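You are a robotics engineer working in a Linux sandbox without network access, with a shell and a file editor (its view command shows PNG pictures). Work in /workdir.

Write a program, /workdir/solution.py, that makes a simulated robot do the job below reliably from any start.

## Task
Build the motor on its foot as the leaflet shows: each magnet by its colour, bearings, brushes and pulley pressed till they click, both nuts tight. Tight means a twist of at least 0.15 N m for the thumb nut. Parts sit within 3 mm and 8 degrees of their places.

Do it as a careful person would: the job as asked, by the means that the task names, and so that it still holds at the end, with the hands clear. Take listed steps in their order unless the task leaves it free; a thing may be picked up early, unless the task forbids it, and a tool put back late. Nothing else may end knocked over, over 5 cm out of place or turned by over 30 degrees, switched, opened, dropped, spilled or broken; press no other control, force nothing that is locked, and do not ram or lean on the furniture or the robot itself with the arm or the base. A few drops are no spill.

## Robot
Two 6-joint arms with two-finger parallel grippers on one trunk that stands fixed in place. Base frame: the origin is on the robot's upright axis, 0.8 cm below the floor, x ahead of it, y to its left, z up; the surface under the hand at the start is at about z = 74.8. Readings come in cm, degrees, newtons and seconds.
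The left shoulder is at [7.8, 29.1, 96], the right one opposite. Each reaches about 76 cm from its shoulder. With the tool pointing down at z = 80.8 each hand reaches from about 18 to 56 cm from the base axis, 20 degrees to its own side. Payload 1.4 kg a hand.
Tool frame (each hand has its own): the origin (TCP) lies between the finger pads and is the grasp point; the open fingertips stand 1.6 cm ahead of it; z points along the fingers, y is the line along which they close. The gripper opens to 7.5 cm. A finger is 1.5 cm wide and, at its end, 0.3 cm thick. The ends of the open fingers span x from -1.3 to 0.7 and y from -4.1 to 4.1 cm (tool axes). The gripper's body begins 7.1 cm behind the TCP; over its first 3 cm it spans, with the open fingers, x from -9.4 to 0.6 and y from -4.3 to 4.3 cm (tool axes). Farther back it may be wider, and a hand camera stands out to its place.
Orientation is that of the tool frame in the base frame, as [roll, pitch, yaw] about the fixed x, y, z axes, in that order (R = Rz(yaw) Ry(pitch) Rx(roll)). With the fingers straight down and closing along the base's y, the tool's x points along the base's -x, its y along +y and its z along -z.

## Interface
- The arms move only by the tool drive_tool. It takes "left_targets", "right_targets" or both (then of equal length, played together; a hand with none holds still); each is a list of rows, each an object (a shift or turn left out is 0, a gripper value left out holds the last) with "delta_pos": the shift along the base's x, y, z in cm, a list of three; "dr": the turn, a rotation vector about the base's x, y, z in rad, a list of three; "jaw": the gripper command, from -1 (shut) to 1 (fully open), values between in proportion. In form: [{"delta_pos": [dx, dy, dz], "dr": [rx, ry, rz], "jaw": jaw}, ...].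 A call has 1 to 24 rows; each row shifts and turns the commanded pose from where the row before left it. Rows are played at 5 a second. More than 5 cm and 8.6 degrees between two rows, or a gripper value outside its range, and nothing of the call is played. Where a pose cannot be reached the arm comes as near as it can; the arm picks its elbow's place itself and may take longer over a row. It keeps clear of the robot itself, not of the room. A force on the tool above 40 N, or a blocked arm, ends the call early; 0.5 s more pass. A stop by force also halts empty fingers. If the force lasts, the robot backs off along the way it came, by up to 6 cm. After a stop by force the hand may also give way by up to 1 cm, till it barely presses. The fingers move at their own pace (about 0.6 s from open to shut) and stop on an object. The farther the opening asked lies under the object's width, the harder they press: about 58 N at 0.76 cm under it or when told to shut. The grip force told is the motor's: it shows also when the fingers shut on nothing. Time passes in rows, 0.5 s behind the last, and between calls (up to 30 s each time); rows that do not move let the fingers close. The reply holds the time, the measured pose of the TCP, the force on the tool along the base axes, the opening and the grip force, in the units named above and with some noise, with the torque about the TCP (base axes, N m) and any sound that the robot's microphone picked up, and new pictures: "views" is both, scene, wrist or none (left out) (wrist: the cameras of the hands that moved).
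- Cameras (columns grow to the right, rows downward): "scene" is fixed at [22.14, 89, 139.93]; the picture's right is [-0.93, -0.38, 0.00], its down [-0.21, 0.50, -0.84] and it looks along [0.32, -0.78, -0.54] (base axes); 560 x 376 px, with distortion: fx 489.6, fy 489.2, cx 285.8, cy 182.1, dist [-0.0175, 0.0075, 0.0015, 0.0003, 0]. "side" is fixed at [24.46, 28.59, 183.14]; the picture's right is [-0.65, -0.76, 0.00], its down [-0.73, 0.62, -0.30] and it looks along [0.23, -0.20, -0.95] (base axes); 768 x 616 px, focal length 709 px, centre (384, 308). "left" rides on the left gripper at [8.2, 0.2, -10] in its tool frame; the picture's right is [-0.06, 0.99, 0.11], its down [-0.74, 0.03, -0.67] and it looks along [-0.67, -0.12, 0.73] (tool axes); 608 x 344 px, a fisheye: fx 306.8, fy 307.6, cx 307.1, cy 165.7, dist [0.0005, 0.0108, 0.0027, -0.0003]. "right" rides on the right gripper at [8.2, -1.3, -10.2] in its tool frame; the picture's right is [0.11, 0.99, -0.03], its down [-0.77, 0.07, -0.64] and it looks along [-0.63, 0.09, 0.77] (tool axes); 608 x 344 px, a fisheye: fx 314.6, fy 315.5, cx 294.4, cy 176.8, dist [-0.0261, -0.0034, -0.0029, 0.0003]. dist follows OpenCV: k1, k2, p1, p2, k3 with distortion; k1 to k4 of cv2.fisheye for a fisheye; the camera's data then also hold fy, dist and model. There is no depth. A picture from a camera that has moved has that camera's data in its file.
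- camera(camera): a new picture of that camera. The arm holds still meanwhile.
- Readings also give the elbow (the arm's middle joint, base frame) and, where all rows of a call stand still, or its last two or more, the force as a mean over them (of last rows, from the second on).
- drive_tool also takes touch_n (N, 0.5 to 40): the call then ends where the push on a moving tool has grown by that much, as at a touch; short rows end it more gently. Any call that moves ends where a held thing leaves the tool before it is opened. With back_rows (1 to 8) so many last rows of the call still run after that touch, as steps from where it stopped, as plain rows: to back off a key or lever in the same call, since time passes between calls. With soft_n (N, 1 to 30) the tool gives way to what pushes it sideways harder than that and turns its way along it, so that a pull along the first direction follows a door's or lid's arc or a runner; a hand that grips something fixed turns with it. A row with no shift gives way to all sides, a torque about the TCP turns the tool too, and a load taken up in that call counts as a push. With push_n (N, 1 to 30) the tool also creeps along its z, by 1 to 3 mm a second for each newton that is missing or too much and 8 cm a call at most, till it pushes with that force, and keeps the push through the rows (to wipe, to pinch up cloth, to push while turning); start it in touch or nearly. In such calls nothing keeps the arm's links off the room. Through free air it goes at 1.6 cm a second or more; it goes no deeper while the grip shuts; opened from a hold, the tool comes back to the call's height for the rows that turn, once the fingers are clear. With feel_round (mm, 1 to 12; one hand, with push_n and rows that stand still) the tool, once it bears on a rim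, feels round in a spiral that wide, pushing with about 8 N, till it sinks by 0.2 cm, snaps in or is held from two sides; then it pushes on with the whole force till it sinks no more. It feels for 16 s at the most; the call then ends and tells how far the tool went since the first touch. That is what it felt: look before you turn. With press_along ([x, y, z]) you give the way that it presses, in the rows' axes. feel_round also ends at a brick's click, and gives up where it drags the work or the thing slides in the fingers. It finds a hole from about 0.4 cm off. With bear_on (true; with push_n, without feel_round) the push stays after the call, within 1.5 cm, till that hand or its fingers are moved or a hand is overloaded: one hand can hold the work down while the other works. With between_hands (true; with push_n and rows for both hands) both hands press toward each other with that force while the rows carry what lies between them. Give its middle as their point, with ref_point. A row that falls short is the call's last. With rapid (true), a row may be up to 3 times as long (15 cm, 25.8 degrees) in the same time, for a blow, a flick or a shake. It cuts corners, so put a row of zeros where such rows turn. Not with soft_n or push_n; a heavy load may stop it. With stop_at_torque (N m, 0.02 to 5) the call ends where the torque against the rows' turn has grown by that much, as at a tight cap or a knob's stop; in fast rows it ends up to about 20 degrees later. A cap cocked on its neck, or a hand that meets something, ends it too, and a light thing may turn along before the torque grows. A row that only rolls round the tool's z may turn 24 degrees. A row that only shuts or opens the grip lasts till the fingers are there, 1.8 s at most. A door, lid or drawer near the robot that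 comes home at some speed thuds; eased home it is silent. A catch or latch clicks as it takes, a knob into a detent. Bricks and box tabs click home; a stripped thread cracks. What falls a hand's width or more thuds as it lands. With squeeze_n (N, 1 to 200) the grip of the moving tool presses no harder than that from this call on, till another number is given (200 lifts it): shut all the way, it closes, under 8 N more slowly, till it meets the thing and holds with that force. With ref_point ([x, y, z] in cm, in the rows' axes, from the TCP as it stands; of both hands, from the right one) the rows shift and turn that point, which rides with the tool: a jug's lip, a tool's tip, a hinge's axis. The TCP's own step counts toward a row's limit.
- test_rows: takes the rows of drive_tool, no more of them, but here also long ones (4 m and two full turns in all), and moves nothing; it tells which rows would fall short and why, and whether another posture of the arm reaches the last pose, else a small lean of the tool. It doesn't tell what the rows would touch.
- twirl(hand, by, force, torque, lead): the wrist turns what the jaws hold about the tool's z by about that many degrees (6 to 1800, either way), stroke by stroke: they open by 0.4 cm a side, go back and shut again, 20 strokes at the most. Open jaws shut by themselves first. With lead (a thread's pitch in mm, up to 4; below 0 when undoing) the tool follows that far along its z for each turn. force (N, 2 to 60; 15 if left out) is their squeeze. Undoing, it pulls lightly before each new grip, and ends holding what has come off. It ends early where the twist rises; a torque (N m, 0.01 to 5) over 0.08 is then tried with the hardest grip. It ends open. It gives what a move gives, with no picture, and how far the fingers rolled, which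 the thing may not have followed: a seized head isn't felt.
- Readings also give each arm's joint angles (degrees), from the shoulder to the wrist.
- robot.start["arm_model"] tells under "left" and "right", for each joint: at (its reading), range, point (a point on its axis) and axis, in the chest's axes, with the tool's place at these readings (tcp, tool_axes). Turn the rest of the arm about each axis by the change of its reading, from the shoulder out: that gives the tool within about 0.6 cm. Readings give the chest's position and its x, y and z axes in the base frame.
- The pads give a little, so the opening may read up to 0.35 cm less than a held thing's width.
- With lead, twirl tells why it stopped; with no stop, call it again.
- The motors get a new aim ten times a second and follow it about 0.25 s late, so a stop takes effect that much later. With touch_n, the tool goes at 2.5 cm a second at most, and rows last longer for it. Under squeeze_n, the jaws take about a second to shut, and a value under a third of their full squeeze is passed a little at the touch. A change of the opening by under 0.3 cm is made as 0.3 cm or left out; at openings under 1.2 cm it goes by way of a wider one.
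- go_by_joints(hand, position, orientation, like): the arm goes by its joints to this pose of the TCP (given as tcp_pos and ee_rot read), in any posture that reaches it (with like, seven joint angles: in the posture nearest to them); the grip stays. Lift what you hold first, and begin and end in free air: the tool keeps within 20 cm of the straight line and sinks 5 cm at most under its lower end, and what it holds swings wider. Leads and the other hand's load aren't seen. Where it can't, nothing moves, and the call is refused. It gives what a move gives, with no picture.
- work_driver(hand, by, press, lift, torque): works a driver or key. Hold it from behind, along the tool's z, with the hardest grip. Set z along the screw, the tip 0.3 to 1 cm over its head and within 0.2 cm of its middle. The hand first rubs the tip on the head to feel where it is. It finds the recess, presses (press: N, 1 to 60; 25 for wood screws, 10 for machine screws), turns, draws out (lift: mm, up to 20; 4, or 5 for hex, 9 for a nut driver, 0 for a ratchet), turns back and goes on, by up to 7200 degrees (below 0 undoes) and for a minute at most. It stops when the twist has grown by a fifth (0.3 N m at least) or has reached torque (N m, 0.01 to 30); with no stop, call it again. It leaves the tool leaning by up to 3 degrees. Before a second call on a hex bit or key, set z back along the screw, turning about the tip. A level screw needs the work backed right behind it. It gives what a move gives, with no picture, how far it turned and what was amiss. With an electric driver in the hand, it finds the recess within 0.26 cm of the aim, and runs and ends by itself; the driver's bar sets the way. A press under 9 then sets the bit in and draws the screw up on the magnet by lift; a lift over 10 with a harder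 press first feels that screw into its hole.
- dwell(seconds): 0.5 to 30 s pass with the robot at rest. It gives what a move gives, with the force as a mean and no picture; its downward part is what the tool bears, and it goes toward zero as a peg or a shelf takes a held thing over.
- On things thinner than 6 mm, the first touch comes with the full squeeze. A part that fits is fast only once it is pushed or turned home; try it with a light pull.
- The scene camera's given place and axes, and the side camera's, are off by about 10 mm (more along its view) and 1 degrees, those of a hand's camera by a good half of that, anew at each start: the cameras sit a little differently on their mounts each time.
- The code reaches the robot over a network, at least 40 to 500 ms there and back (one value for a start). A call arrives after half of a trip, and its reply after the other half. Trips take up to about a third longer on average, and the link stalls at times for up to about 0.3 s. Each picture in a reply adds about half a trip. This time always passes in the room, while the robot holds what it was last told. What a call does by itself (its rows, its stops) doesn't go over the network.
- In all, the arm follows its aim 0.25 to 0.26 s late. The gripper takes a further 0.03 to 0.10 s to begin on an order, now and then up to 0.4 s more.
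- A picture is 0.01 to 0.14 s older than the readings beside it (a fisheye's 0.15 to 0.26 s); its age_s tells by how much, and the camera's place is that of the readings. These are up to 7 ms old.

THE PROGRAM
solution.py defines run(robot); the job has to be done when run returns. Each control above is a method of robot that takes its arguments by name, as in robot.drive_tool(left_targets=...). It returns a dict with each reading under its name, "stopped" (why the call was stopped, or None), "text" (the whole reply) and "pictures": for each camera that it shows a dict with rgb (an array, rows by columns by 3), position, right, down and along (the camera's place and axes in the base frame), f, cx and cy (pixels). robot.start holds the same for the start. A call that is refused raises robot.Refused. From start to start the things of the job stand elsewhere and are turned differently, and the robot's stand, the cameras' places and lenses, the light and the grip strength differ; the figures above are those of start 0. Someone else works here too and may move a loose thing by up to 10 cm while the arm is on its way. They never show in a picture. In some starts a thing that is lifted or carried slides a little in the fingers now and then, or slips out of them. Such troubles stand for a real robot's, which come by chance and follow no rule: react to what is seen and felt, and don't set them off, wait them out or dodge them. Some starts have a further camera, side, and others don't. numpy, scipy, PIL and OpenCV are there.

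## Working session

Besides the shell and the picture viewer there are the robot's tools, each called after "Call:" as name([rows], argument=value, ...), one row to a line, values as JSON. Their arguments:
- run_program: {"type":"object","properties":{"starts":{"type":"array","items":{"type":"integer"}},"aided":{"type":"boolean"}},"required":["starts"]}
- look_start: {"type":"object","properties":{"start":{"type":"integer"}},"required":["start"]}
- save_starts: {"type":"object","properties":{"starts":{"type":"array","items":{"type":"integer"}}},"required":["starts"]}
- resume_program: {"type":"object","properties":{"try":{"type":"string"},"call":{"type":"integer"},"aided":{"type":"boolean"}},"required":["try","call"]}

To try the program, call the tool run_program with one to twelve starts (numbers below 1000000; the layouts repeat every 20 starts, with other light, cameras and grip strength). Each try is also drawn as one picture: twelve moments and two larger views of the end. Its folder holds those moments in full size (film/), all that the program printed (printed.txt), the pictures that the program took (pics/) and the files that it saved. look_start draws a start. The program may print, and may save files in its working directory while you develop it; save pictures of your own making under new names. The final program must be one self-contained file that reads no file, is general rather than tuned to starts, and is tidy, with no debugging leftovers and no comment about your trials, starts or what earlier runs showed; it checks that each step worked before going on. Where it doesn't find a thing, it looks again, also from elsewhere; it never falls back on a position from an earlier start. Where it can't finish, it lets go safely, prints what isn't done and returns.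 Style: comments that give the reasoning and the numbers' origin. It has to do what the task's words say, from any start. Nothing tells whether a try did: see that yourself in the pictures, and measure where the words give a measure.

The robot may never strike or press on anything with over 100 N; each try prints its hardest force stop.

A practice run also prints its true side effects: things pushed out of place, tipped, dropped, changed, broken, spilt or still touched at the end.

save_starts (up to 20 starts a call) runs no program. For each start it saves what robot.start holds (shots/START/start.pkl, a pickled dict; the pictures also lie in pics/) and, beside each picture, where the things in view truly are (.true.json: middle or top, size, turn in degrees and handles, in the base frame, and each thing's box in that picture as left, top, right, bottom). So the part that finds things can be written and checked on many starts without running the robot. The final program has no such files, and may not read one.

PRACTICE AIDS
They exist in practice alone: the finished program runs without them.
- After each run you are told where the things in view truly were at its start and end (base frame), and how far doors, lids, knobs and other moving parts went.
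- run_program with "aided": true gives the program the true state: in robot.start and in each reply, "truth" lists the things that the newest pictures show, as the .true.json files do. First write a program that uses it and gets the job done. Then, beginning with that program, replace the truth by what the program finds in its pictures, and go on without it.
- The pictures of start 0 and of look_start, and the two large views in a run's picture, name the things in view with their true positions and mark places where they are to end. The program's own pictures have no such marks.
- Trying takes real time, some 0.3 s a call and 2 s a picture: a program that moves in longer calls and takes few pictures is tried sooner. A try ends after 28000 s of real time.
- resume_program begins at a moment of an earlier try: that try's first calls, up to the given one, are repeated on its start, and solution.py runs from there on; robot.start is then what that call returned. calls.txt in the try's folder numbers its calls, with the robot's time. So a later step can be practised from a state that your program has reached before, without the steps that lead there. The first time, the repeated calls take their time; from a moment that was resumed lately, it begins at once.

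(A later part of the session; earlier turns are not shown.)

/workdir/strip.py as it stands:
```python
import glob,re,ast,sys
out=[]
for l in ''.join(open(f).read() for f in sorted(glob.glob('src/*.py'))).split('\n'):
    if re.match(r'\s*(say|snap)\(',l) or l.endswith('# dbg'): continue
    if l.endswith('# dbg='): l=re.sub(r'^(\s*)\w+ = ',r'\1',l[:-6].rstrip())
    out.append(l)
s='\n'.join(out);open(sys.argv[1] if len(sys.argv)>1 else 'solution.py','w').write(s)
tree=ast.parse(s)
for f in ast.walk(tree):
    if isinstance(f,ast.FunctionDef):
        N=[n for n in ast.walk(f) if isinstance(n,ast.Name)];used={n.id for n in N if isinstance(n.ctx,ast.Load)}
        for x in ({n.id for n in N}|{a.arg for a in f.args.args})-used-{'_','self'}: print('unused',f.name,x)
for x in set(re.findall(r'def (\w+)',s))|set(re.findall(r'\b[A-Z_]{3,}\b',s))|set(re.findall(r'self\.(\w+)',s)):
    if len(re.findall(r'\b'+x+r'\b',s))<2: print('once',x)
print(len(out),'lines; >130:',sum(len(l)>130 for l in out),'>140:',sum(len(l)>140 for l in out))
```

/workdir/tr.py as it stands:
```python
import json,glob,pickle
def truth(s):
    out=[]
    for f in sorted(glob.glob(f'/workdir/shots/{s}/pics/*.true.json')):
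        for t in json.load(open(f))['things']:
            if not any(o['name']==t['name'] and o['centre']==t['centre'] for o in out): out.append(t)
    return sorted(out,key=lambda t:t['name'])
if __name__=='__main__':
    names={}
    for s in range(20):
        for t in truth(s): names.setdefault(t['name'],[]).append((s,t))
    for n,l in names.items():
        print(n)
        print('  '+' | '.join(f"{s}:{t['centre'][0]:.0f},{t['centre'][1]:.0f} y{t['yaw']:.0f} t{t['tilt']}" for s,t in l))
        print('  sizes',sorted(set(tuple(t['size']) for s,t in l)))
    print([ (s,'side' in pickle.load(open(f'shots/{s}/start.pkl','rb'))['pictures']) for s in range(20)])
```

```bash
cd /workdir; ls; cat /tmp/r7.py; ls src; diff -r /tmp/src_v3 src | head -300
```

```text
cam.py
chk.py
ed.py
exp
final_v1.py.txt
final_v2.py.txt
final_v3.py.txt
mk.sh
mk2.sh
mkall.sh
mock.py
off.py
pics
rep.py
runs
settle.py
shots
solution.py
src
start0
strip.py
sy.sh
t2_.py
t_.py
tr.py
ut.py
exec(open('/workdir/rep.py').read())
d='/workdir/runs/044_start136'
w,V=calibrated(d,136)
_say=say
def say(*a):
    if a[0]=='in seat?': print(*a,end=' ')
w.take_stock(V)
foot=w.motor[0];foot.T=pose(about(UP,-178),[36.3,-0.3,foot.T[2,3]])
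b=[b for b in w.room.bodies if b.kind=='bearing'][0];w.room.bodies=[foot]
N=names(d)
starts=[i for i,n in enumerate(N) if n in('206_left','257_right','265_right','378_left','387_left','335_left','344_right')]
seat=lambda:w.on('foot',z=1.73)
def sees(n):
    v=view_of(w,d,n,7.5);p=seat()[:3,3]
    return unhidden(v,p[None]+UP,[]).all() and 22<np.linalg.norm(v.T[:3,3]-p)<42
i=max(starts)+4
while i<700:
    if all(sees(n) for n in N[i:i+4]): starts.append(i);i+=12
    i+=1
for i in starts[:16]:
    vs=[view_of(w,d,n,7.5) for n in N[i:i+4]]
    for v in vs: w.table.register(v)
    w.look_round=lambda p:vs
    w.under_way,w.dropped_in,w.room.bodies=(w.arms[0],b,seat),None,[foot]
    try: w.find_motor()
    except Failure as e: print(e,end=' ')
    print(N[i],bool(w.dropped_in),flush=True)
a_geom.py
b_view.py
c_arm.py
d_shapes.py
e_table.py
f_fit.py
g_room.py
h_grasp.py
i_find.py
i_watch.py
j_hands.py
k_fitter.py
l_drag.py
m_job.py
diff -r /tmp/src_v3/j_hands.py src/j_hands.py
25a26,27
>         # The arm, the body and the seat of a part on its way, and of one that has dropped in; the clicks counted before that.
>         self.under_way, self.dropped_in, self.clicks_before = None, None, 0
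405,407c407,410
<         arm.held.T, arm.held = arm.tool() @ arm.hold, None
<         arm.grip(min(arm.grasp.width + spare, OPEN))
<         self.slide(arm, rise * UP)
---
>         if arm.held:
>             arm.held.T, arm.held = arm.tool() @ arm.hold, None
>             arm.grip(min(arm.grasp.width + spare, OPEN))
>             self.slide(arm, rise * UP)
diff -r /tmp/src_v3/k_fitter.py src/k_fitter.py
56a57,71
>         if self.under_way and self.under_way[1].kind in self.missing():
>             self.look_in_seat(views, *self.under_way)
> 
>     def look_in_seat(self, views, arm, body, seat):
>         """A part that was lost over its seat may have dropped into it, or into its mouth; its step then goes on from there."""
>         body = body.at(shifted(seat(), 0.2 * UP))
>         fit = widening_fit([body], views, (spread(2, (0.06, 0.06, 0.3)), spread(6, (0.12, 0.12, 0.4))), self.room.bodies, 0.4)
>         say("in seat?", body.kind, "%.2f" % fit.support, fit.count, fit.twist * [57, 57, 57, 1, 1, 1])
>         # An empty seat has edges of its own, which give up to 0.3.
>         if fit.support > 0.35 and fit.count > 25 and np.linalg.norm(fit.twist[3:5]) < 0.3 and abs(fit.twist[5]) < 0.7:
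>             self.room.bodies.append(body)
>             # A magnet that hasn't snapped on is taken again like any loose part.
>             if not body.kind.endswith("magnet") or self.has_clicked():
>                 self.dropped_in = arm, body, seat
>             self.under_way = None
213,214c228,229
<     def click_home(self, body, seat, clicks, height, opening):
<         """Presses on a part that stands in its seat's mouth till there are more clicks, and counts it to the motor."""
---
>     def click_home(self, body, seat, height, opening):
>         """Presses on a part that stands in its seat's mouth till it has clicked, and counts it to the motor."""
217c232
<             if self.clicks() <= clicks:
---
>             if not self.has_clicked():
219c234
<         if self.clicks() <= clicks:
---
>         if not self.has_clicked():
228a244,246
> 
>     def has_clicked(self):
>         return self.clicks() > self.clicks_before
diff -r /tmp/src_v3/m_job.py src/m_job.py
5a6
> PATIENCE = 2700                        # seconds after which a step isn't begun anew: enough for four searches of the table
27c28,29
<         The chosen seat is returned as a function, since it moves along when the motor is pushed.
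---
>         The chosen seat is returned as a function, since it moves along when the motor is pushed. Where the part has dropped
>         in already, the arm is returned empty-handed, and only the pressing or the check is left to do.
28a31,33
>         if self.dropped_in:
>             found, self.dropped_in = self.dropped_in, None
>             return found
34a40
>         self.under_way, self.clicks_before = (arm, body, lambda: foot.T @ seat), self.clicks()
37c43
<         return arm, body, lambda: foot.T @ seat
---
>         return self.under_way
42c48,49
<         self.enter(arm, lambda: pose(seat()[:3, :3], target.world(mouth)), target, depth, seat() if home else None, guided)
---
>         if arm.held:
>             self.enter(arm, lambda: pose(seat()[:3, :3], target.world(mouth)), target, depth, seat() if home else None, guided)
85d91
<         clicks = self.clicks()
88c94
<         self.click_home(body, seat, clicks, 0.8, 1.3)
---
>         self.click_home(body, seat, 0.8, 1.3)
92c98
<         clicks, point, rubs = self.clicks(), np.array([0, 2, 0]) * self.scale, 0
---
>         point, rubs = np.array([0, 2, 0]) * self.scale, 0
96c102
<             if self.clicks() <= clicks:
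---
>             if not self.has_clicked():
100c106
<             if self.clicks() <= clicks:
---
>             if not self.has_clicked():
107c113
<             if self.clicks() > clicks or rubs == 2:
---
>             if self.has_clicked() or rubs == 2:
109c115
<         return self.clicks() > clicks
---
>         return self.has_clicked()
117c123
<             if self.try_magnet(arm, seat):
---
>             if not arm.held or self.try_magnet(arm, seat):
154,155c160,162
<         self.glide(arm, shifted(seat() @ inverse(arm.hold), 7.3 * self.scale * UP), step=1.2)
<         self.look_at_motor(arm)
---
>         if arm.held:
>             self.glide(arm, shifted(seat() @ inverse(arm.hold), 7.3 * self.scale * UP), step=1.2)
>             self.look_at_motor(arm)
174d180
<         clicks = self.clicks()
177c183
<         self.click_home(body, lambda: self.on("shield", z=0.84), clicks, 0.8, 1.3)
---
>         self.click_home(body, lambda: self.on("shield", z=0.84), 0.8, 1.3)
187d192
<         clicks = self.clicks()
189c194,195
<         self.bear_down(arm, apply(arm.hold, UP), 26)
---
>         if arm.held:
>             self.bear_down(arm, apply(arm.hold, UP), 26)
191c197
<         self.click_home(body, seat, clicks, 2.95, 0.0)
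---
>         self.click_home(body, seat, 2.95, 0.0)
306d311
<         clicks = self.clicks()
308c313,314
<         self.bear_down(arm, apply(arm.hold, 0.7 * UP), 29)
---
>         if arm.held:
>             self.bear_down(arm, apply(arm.hold, 0.7 * UP), 29)
310c316
<         self.click_home(body, lambda: self.on("armature", z=9.7), clicks, 1.4, 1.3)
---
>         self.click_home(body, lambda: self.on("armature", z=9.7), 1.4, 1.3)
326a333,335
>     def clock(self):
>         return max(arm.reply["clock"] for arm in self.arms)
> 
329c338
<         self.room.troubles = []
---
>         self.room.troubles, self.under_way, begun = [], None, self.clock()
330a340,341
>             if self.clock() > begun + PATIENCE:
>                 break
```

```bash
cd /workdir; export OMP_NUM_THREADS=1; sed -i "1a def tr(*a): return ''" /tmp/r7.py; timeout 500 python3 /tmp/r7.py 2>&1 | tail -30
```

```text
in seat? bearing 0.23 230 [ 1.79  0.15 -0.16  0.05  0.04 -0.72] 206_left False
in seat? bearing 0.51 277 [-0.09  0.22  1.77 -0.03 -0.02 -0.12] 257_right True
in seat? bearing 0.50 213 [ 0.07  1.    0.42 -0.04 -0.   -0.12] 265_right True
in seat? bearing 0.48 188 [ 2.12  0.05  0.32 -0.02 -0.   -0.08] 335_left True
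in seat? bearing 0.45 176 [ 1.02 -1.08  0.79 -0.02  0.01 -0.13] 378_left True
in seat? bearing 0.50 150 [-2.29  0.62  0.35 -0.06 -0.03 -0.21] 387_left True
in seat? bearing 0.45 247 [ 2.22 -1.    0.36 -0.02  0.02 -0.16] 476_left True
in seat? bearing 0.54 274 [ 1.19  0.04  0.55  0.02  0.02 -0.1 ] 770_right True
in seat? bearing 0.47 256 [-0.06  0.87  1.56  0.01  0.   -0.09] 865_left True
in seat? bearing 0.51 256 [ 0.51  0.53  1.21  0.01  0.   -0.1 ] 1012_left True
in seat? bearing 0.47 272 [ 0.68 -0.39  0.87  0.02  0.02 -0.11] 1103_left True
in seat? bearing 0.49 283 [ 0.9   1.17  0.95 -0.01 -0.01 -0.22] 1246_left True
in seat? bearing 0.45 163 [-0.48  0.39  0.06  0.12  0.01 -0.46] 1283_left True
in seat? bearing 0.50 253 [ 0.08 -1.41  1.42 -0.    0.01 -0.25] 1345_left True
in seat? bearing 0.50 248 [ 0.75 -0.23  0.43  0.    0.   -0.21] 1904_left True
in seat? bearing 0.48 245 [ 0.41  0.85  0.5  -0.   -0.01 -0.26] 1986_left True
```

```bash
cd /workdir; cat src/m_job.py; cat mk.sh mkall.sh; cat /tmp/cfg1.py; nproc
```

```text
# ---------------------------------------------------------------- the job

TRIES = 18                             # for each step; every one but the first begins with a fresh look
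PATIENCE = 2700                        # seconds after which a step isn't begun anew: enough for four searches of the table
NUT_OPENING = 3.4


def heading(arm, near):
    """The hand's heading as downward() counts it, within half a turn of a given one."""
    return near + signed_angle(-compass(near)[0], arm.tool()[:3, 0], UP)


class Job(Fitter):
    """The leaflet's steps. The heights of seats and mouths are those of the faces in SHAPES on which each part comes to lie."""

    def on(self, kind, x=0.0, y=0.0, z=0.0, turn=0.0):
        """A pose given in the axes and nominal lengths of a part of the motor."""
        return self.fitted(kind).T @ pose(about(UP, turn), np.array([x, y, z]) * self.scale)

    def fitted(self, kind):
        return next(body for body in self.motor if body.kind == kind)

    def bring(self, kind, seats, rise, liking=little_lean):
        """Fetches a part and holds it 2 cm above where its way into one of the seats begins, rise above that seat.

        The chosen seat is returned as a function, since it moves along when the motor is pushed. Where the part has dropped
        in already, the arm is returned empty-handed, and only the pressing or the check is left to do.
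        """
        if self.dropped_in:
            found, self.dropped_in = self.dropped_in, None
            return found
        foot, bodies = self.motor[0], [body for body in self.loose() if body.kind == kind]
        if not bodies:
            raise Failure(f"no {kind} is found")
        body = min(bodies, key=lambda body: (not upright(body), np.linalg.norm(body.T[:2, 3] - seats[0, :2, 3])))
        arm = self.fetch(body, seats, rise * self.scale, liking)
        seat = inverse(foot.T) @ self.best_goal(arm, seats, liking(arm, seats @ inverse(arm.hold)), rise * self.scale)
        self.under_way, self.clicks_before = (arm, body, lambda: foot.T @ seat), self.clicks()
        self.go(arm, shifted(foot.T @ seat @ inverse(arm.hold), (rise * self.scale + 2) * UP))
        self.look_at_motor(arm)
        return self.under_way

    def lead(self, arm, seat, kind, *mouth, depth=0.15, home=False, guided=False):
        """Leads the held part, turned as in its seat, through a point of a part of the motor."""
        target = self.fitted(kind)
        if arm.held:
            self.enter(arm, lambda: pose(seat()[:3, :3], target.world(mouth)), target, depth, seat() if home else None, guided)

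    def find_parts(self):
        if not self.table.weight.any():
            self.take_stock(self.survey())
        self.look_again()
        if not self.motor:
            raise Failure("no foot is found")

    def place_foot(self):
        """Drags the foot to where both hands work well. How it is turned only matters till both magnets are on it."""
        foot, most = self.motor[0], 30 * (len(self.motor) < 4)
        for limit, content in ((3, 1.0), (10, 2.0), (30, 4.0), (30, 6.0)):
            now = awkwardness(self.arms, foot, most)
            if now < content:
                return
            t0 = time.time()  # dbg
            drag = Drag(self.room, self.arms, self.motor, min(limit, most), self.rng)
            say("drag", "%.1f" % drag.cost, drag.way[5][:2, 3], drag.way[-1][:2, 3], "%.0f" % signed_angle(np.eye(3)[0], drag.way[-1][:3, 0], UP), "w %.1f" % drag.grasp.width, [b.kind for b in drag.blockers], "%.0fs" % (time.time() - t0))
            if awkwardness(self.arms, foot.at(drag.way[-1]), most) > now - 1:
                continue
            self.put_aside(drag.blockers, drag.balls)
            arm, start = drag.grasp.arm, foot.T
            if self.room.arm_gaps(arm, arm_balls(arm, drag.angles, OPEN)).min() < 2:
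                self.park(arm.other)
            try:
                self.pinch(drag.grasp)
                self.glide(arm, *drag.way[1:] @ inverse(arm.hold), step=1.2, free=False)
                say("  dragged", arm.force, difference(arm.tool() @ arm.hold, drag.way[-1]) * [57, 57, 57, 1, 1, 1])
                # The table's friction holds the soft arm back by a centimetre or two, so it is sent that much farther.
                short = np.clip((drag.way[-1] - arm.tool() @ arm.hold)[:3, 3], -3, 3) * [1, 1, 0]
                with contextlib.suppress(Failure):
                    self.glide(arm, shifted(drag.way[-1], short) @ inverse(arm.hold), free=False)
                say("  dragged", arm.force, difference(arm.tool() @ arm.hold, drag.way[-1]) * [57, 57, 57, 1, 1, 1])
                self.let_go(arm, 1.5, 3)
            finally:
                foot.T = resting(foot, self.table.z)
                for body in self.motor[1:]:
                    body.T = foot.T @ inverse(start) @ body.T
            self.find_motor()

    def fit_lower_bearing(self):
        arm, body, seat = self.bring("bearing", spun(self.on("foot", z=1.73)), 0.45)
        self.lead(arm, seat, "foot", 0, 0, 2.2, depth=0.1)
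        self.let_go(arm, 0.6, 1.5)
        self.click_home(body, seat, 0.8, 1.3)

    def try_magnet(self, arm, seat):
        """Rubs the held magnet over its seat, and tells whether it snaps on; it does so within about half a millimetre."""
        point, rubs = np.array([0, 2, 0]) * self.scale, 0
        # The shoulder lowers it on a slant, so it is centred somewhere between its seat and the top of the boss beside that.
        for height in (0.2, 0.45, 0.0, 0.6, 0.3):
            self.offer(arm, lambda: shifted(seat(), height * UP), self.motor[0], point, 0.05, height + 0.7)
            if not self.has_clicked():
                self.look_at_motor(arm)
                say("  magnet at", apply(arm.held.T, point) - apply(seat(), point), difference(arm.held.T, seat())[:3] * 57, tr(arm.held.kind))
                arm.wiggle()
            if not self.has_clicked():
                self.look_at_motor(arm, 0.1)
                say("  magnet at", apply(arm.held.T, point) - apply(seat(), point), difference(arm.held.T, seat())[:3] * 57)
                miss = apply(arm.held.T, point) - apply(seat(), point)
                rubs += miss[2] < 0.25 and np.linalg.norm(miss) < 0.35
                # Should it snap on as it leaves, this pull is too weak to lift the foot.
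                self.slide(arm, 0.7 * UP, 0.3, free=False)
            if self.has_clicked() or rubs == 2:
                break
        return self.has_clicked()

    def fit_magnet(self, kind, turn):
        """A magnet's ends look alike, but it only snaps on one way up. If it stays loose, it is turned end for end."""
        for trial in range(4):
            if trial == 2:
                self.find_motor()
            arm, body, seat = self.bring(kind, self.on("foot", z=1.6, turn=turn)[None], 0.1, needed_lean)
            if not arm.held or self.try_magnet(arm, seat):
                break
            if trial == 3:
                self.flaws.append(f"the {kind} stands in its place but hasn't snapped on")
                self.offer(arm, seat, self.motor[0])
                break
            # Let go 12 degrees short of lying, it sinks flat.
            sides = self.placings(body, [pose(about([1, 0, 0], tilt)) for tilt in (-78, 78)])
            stops = np.vstack([sides, self.stops(body)])
            self.set_down(arm, stops, 3 * stops[:, 2, 2])
            if upright(body):
                self.set_down(self.fetch(body, sides, 0.0, any_lean), sides)
            body.tried, body.T = True, reversed_pose(body, body.T)
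        self.let_go(arm, 0.8, 3)
        self.verify(arm, body, seat())

    def fit_armature(self):
        """Its core goes between the magnets first, then its shaft's stub into the bearing."""
        arm, body, seat = self.bring("armature", spun(self.on("foot", z=1.8)), 2.7)
        self.lead(arm, seat, "foot", 0, 0, 4.5)
        self.lead(arm, seat, "foot", 0, 0, 2.5, depth=0.05, home=True, guided=True)
        self.let_go(arm, 2.2, 4.5)
        self.verify(arm, body, seat())

    def onto_shaft(self, kind, height):
        arm, body, seat = self.bring(kind, spun(self.on("armature", z=height)), SHAFT_TOP - height)
        self.lead(arm, seat, "armature", 0, 0, SHAFT_TOP, home=True)
        return arm, body, pose(seat()[:3, :3], self.on("armature", z=height)[:3, 3])

    def fit_spacer(self):
        arm, body, seat = self.onto_shaft("spacer", 5.08)
        self.let_go(arm, 1.4, 6)
        self.verify(arm, body, seat)

    def fit_can(self):
        """It passes the shaft with room to spare, then goes over the armature's disc and over the magnets."""
        arm, body, seat = self.bring("can", spun(self.on("foot", z=1.6)), 10.8)
        if arm.held:
            self.glide(arm, shifted(seat() @ inverse(arm.hold), 7.3 * self.scale * UP), step=1.2)
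            self.look_at_motor(arm)
        self.lead(arm, seat, "armature", 0, 0, 5.08)
        self.lead(arm, seat, "foot", 0, 0, 6.0, home=True)
        self.let_go(arm, 2, 7)
        self.verify(arm, body, seat())

    def fit_shield(self):
        """It goes onto the shaft first, and from 3.3 cm above its seat onto the studs."""
        arm, body, seat = self.bring("shield", spun(self.on("foot", z=7.78), 2), 4.9)
        self.lead(arm, lambda: shifted(seat(), 3.3 * self.scale * UP), "armature", 0, 0, SHAFT_TOP, home=True)
        # The shield draws the shaft upright, but for the play in its hole.
        for kind, height in (("armature", 1.8), ("spacer", 6.88)):
            self.fitted(kind).T = self.on("foot", z=height)
        self.lead(arm, seat, "foot", 0, 0, STUD_TOP, home=True)
        self.let_go(arm, 2, 5)
        self.verify(arm, body, seat())
        self.sway = 0.7

    def fit_upper_bearing(self):
        arm, body, _ = self.onto_shaft("bearing", 7.1)
        self.let_go(arm, 0.6, 1.5)
        self.click_home(body, lambda: self.on("shield", z=0.84), 0.8, 1.3)
        self.sway = 0.25

    def fit_brush(self, y):
        def liking(arm, tools):
            # The shaft would just fit between the fingers, but they would catch on it as they come down.
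            clear = self.fitted("armature").distance(placed(tools, FINGER_BALLS * [1, 0, 1, 1])[..., :3]).min(1)
            return np.where(clear < 0.2, np.inf, needed_lean(arm, tools) + np.interp(clear, [0.2, 0.9], [15, 0]))

        arm, body, seat = self.bring("brush", spun(self.on("shield", y=y, z=-0.82), 2), 1.67, liking)
        self.lead(arm, lambda: shifted(seat(), 0.15 * UP), "shield", 0, y, 0.85, home=True)
        if arm.held:
            self.bear_down(arm, apply(arm.hold, UP), 26)
        self.let_go(arm, 0.6, 4)
        self.click_home(body, seat, 2.95, 0.0)

    def stroke(self, arm, nut, x):
        """The headings between which a hand can turn about a stud without touching anything but its nut."""
        headings = np.arange(-200, 201, 5.0)
        tools = downward(self.motor[0].world([x, 0, NUT_GRIP]), headings)
        free = np.isfinite(rating(self.room, arm, tools, NUT_OPENING, nut, -2))
        runs = [list(group) for good, group in itertools.groupby(range(len(free)), free.__getitem__) if good]
        longest = max(runs, key=len, default=[0])
        return headings[longest[-1]], headings[longest[0]]

    def swing(self, arm, point, start, end, **options):
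        headings = np.linspace(heading(arm, start), end, int(abs(end - start) / 7.5) + 2)[1:]
        if arm.follow(list(arm.kin.solve(downward(point, headings))[0]), 5.0, **options):
            raise Failure("the hand was stopped as it turned")

    def gap_under(self, nut):
        return self.fitted("shield").local(nut.T[:3, 3])[2] - 0.85

    def measure_nut(self, nut, views):
        """Fits the nut's height on its stud, and tells whether it shows there."""
        fit = widening_fit([nut], views, [spread(0, (0, 0, far)) for far in (0.1, 0.3)], self.room.without(nut), 0.35)
        nut.T = shifted(nut.T, -min(self.gap_under(nut), 0) * UP)
        return fit.support > 0.2

    def take_nut(self, arm, nut, T):
        """Comes down to pose T and shuts the fingers. They pass the nut with 6 mm to spare, so they are centred above it."""
        if abs(apply(T - arm.tool(), TIP) @ T[:3, 1]) > 0.25:
            arm.trim(shifted(T, 1.5 * UP), across=0.2, along=0.5, tilt=4, tries=2)
        self.glide(arm, T)
        arm.trim(T, across=0.2, along=0.15, tilt=4, tries=2)
        arm.grip(0)
        if arm.width < 1.2:
            self.slide(arm, 1.5 * UP, jaw=NUT_OPENING)
            if not self.measure_nut(nut, [self.look_at_motor(arm, 0.1)]):
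                self.motor.remove(nut)
                self.forget(nut)
            raise Failure("the fingers missed the nut")

    def turn_nut(self, nut, twist, gap=-np.inf):
        """Runs a nut down, stroke by stroke, till it resists with a twist (N m) or only a gap is left under it."""
        x = math.copysign(STUD, self.motor[0].local(nut.T[:3, 3])[0])
        # The hand with the longest stroke takes over, unless the one that holds the nut has two thirds of that.
        arm = max(self.arms, key=lambda arm: np.subtract(*self.stroke(arm, nut, x)) * (1.5 if arm.held else 1))
        first, last = self.stroke(arm, nut, x)
        if arm.other.held:
            self.let_go(arm.other, 1.2, 2)
        if first - last < 45:
            raise Failure("there is no room to turn the nut")
        say("turn nut", x, twist, gap, arm.side, first, last)
        self.park(arm.other)
        if not arm.held:
            self.go(arm, downward(nut.world([0, 0, 2]), [first])[0], NUT_OPENING)
            self.look_at_motor(arm)
        seen = False
        for _ in range(int(4000 / (first - last))):                # the 5 mm of thread take seven turns
            left = self.gap_under(nut)
            if left < gap and seen:
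                return
            if not arm.held:
                self.take_nut(arm, nut, downward(nut.world([0, 0, 0.5]), [first])[0])
            arm.held, felt = None, 0.0
            out = []  # dbg
            now = start = heading(arm, first)
            while now > last and felt < twist:
                # From loose to tight takes only some 30 degrees, so near the end the twist is read at short intervals.
                to = max(last, now - (360 if left > 0.25 else 20 if felt < 0.1 else 8))
                self.swing(arm, nut.world([0, 0, 0.5]), now, to, free=False, push=-3 * UP)
                now, felt = to, arm.torque[2] - arm.band(arm.q)[5] * STIFFNESS[5]       # less the wrist's own friction
                out.append("%.0f/%.0f" % (100 * felt, 17.5 * (abs((arm.command - arm.q)[5]) - arm.band(arm.q)[5])))  # dbg
            tip = nut.local(apply(arm.tool(), TIP))  # dbg
            arm.grip(NUT_OPENING)
            self.slide(arm, 1.5 * UP)
            views = [self.look_at_motor(arm, 0.1)]
            if felt < twist:
                self.swing(arm, nut.world([0, 0, 2]), now, first)
                views.append(self.look_at_motor(arm))
            nut.T = self.on("foot", x, 0, self.motor[0].local(nut.T[:3, 3])[2] - 0.075 * (start - now) / 360)
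            seen = self.measure_nut(nut, views)
            say(" stroke", *out, "tip", tip, "gap %.2f" % (self.fitted("shield").local(nut.T[:3, 3])[2] - 0.85), seen, self.clicks(), tr("shield"))
            if felt >= twist:
                return
        raise Failure("the nut doesn't come tight")

    def nut_on(self, x):
        return next((body for body in self.motor if body.kind == "nut" and x * self.motor[0].local(body.T[:3, 3])[0] > 0), None)

    def start_nut(self, x):
        """Puts a nut on its stud and runs it down nearly to the shield. Tightened alone, it would lever the shield up."""
        if not self.nut_on(x):
            strokes = {arm: self.stroke(arm, None, x) for arm in self.arms}

            def liking(arm, tools):
                first, last = strokes[arm]
                return (lean(tools) / 4) ** 2 + (200 / (first - last + 1)) ** 2 + 8 + 8 * tools[:, :3, 0] @ compass(first - 10)[0]

            arm, nut, seat = self.bring("nut", spun(self.on("foot", x, 0, 9.15)), 0.4, liking)
            self.lead(arm, seat, "foot", x, 0, STUD_TOP)
            self.motor.append(nut)
        self.turn_nut(self.nut_on(x), 0.15, 0.14)

    def tighten_nuts(self):
        """Snugs both nuts, then tightens them in turn. The task asks for 0.15 N m, and the reading may be 0.1 off."""
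        for twist in (0.1, 0.25, 0.25):
            for x in (-STUD, STUD):
                if not self.nut_on(x):
                    self.start_nut(x)
                self.turn_nut(self.nut_on(x), twist)

    def fit_fan(self):
        arm, body, seat = self.onto_shaft("fan", 7.6)
        self.let_go(arm, 0.7, 3.5)
        self.verify(arm, body, seat @ pose(about(UP, signed_angle(seat[:3, 0], body.T[:3, 0], UP))))

    def fit_pulley(self):
        arm, body, _ = self.onto_shaft("pulley", 9.85)
        if arm.held:
            self.bear_down(arm, apply(arm.hold, 0.7 * UP), 29)
        self.let_go(arm, 1, 3)
        self.click_home(body, lambda: self.on("armature", z=9.7), 1.4, 1.3)

    def free_hands(self):
        """Lays down on the table whatever the hands still hold."""
        for arm in self.arms:
            body = arm.held
            arm.held = None
            arm.grip()
            if body in self.loose() and arm.width > arm.grasp.width - 0.6:
                arm.held = body
                self.set_down(arm, self.stops(body))
            elif body or arm.reply[arm.side + "_grip_force"] > 5:
                arm.grip(min(arm.width + 1, OPEN))
                if body in self.loose():
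                    body.T = arm.tool() @ arm.hold
                    self.forget(body)

    def clock(self):
        return max(arm.reply["clock"] for arm in self.arms)

    def attempt(self, step, *details):
        """Does a step, looking anew after each trouble, and tells whether it worked."""
        self.room.troubles, self.under_way, begun = [], None, self.clock()
        for again in range(TRIES):
            if self.clock() > begun + PATIENCE:
                break
            try:
                if again:
                    self.room.troubles += [(arm, arm.tool()) for arm in self.arms]
                    self.free_hands()
                    if self.motor:
                        self.find_motor()
                        self.look_again()
                    # Till the shield holds the can, a finger beside a stud would push it, and the magnets off their seats.
                    if again > 1 and (0 < len(self.motor) < 3 or len(self.motor) > 8):
                        with contextlib.suppress(Failure):
                            self.place_foot()
                step(*details)
                return True
            except Exception as trouble:               # whatever went wrong, a fresh look is the way on
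                say("FAILURE" if isinstance(trouble, Failure) else "CRASH " + traceback.format_exc()[-400:], trouble, [f.name for f in traceback.extract_tb(trouble.__traceback__)][1:], tr(""))
                print(f"Trouble: {trouble}.")
        return False

    def steps(self):
        return [("finding the parts", self.find_parts), ("placing the foot", self.place_foot),
                ("the lower bearing", self.fit_lower_bearing),
                ("the red magnet", self.fit_magnet, "red magnet", 180), ("the blue magnet", self.fit_magnet, "blue magnet", 0),
                ("the armature", self.fit_armature), ("the spacer", self.fit_spacer), ("the can", self.fit_can),
                ("the shield", self.fit_shield), ("the upper bearing", self.fit_upper_bearing),
                ("the first brush", self.fit_brush, WINDOW), ("the second brush", self.fit_brush, -WINDOW),
                ("the first nut", self.start_nut, STUD), ("the second nut", self.start_nut, -STUD),
                ("tightening the nuts", self.tighten_nuts), ("the fan", self.fit_fan), ("the pulley", self.fit_pulley)]

    def build(self):
        """Does the steps in the leaflet's order, as far as they work. Returns the names of those that are left."""
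        steps = self.steps()
        while steps and self.attempt(*steps[0][1:]):
            steps.pop(0)
        # Two bearings, two magnets, two brushes and the pulley snap home.
        if not steps and not self.flaws and self.clicks() < 7:
            self.flaws.append("a part that had snapped home was heard to come loose")
        return [step[0] for step in steps]

    def withdraw(self):
        """Lays down what the hands hold and takes them clear of the work; no trouble with one move may prevent the others."""
        for last in (False, False, True):
                self.free_hands()
            # One arm may have to go before the other can.
            for arm in self.arms * 2:
                    if last or not arm.held:
                        self.park(arm)


def run(robot):
    job = Job(robot)
    left = job.build()
    job.withdraw()
    print("Not done: " + "; ".join(job.flaws + left) + "." if job.flaws or left else "The motor is built.")
cat src/*.py exp/dev.py "$@" > solution.py; python3 chk.py
# mock many starts
printf '%s\n' "$@" | xargs -P2 -I{} sh -c 'OMP_NUM_THREADS=1 N=2000 python3 mock.py {} > /tmp/m{}.txt 2>&1'
for s in "$@"; do echo "S$s: $(grep -E "${G:-drag |make room|CRASH|NOROUTE|OUTLOOK|Error|FAIL|GAVE}" /tmp/m$s.txt | sed 's/^#[0-9]* t[0-9]* //; s/ <.*//; s/  */ /g' | cut -c1-${C:-130} | uniq | head -${T:-8} | tr '\n' '|') $(tail -2 /tmp/m$s.txt | head -1 | cut -d' ' -f1)"; done
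RES={};LAST=99;TRIES=1
2
```

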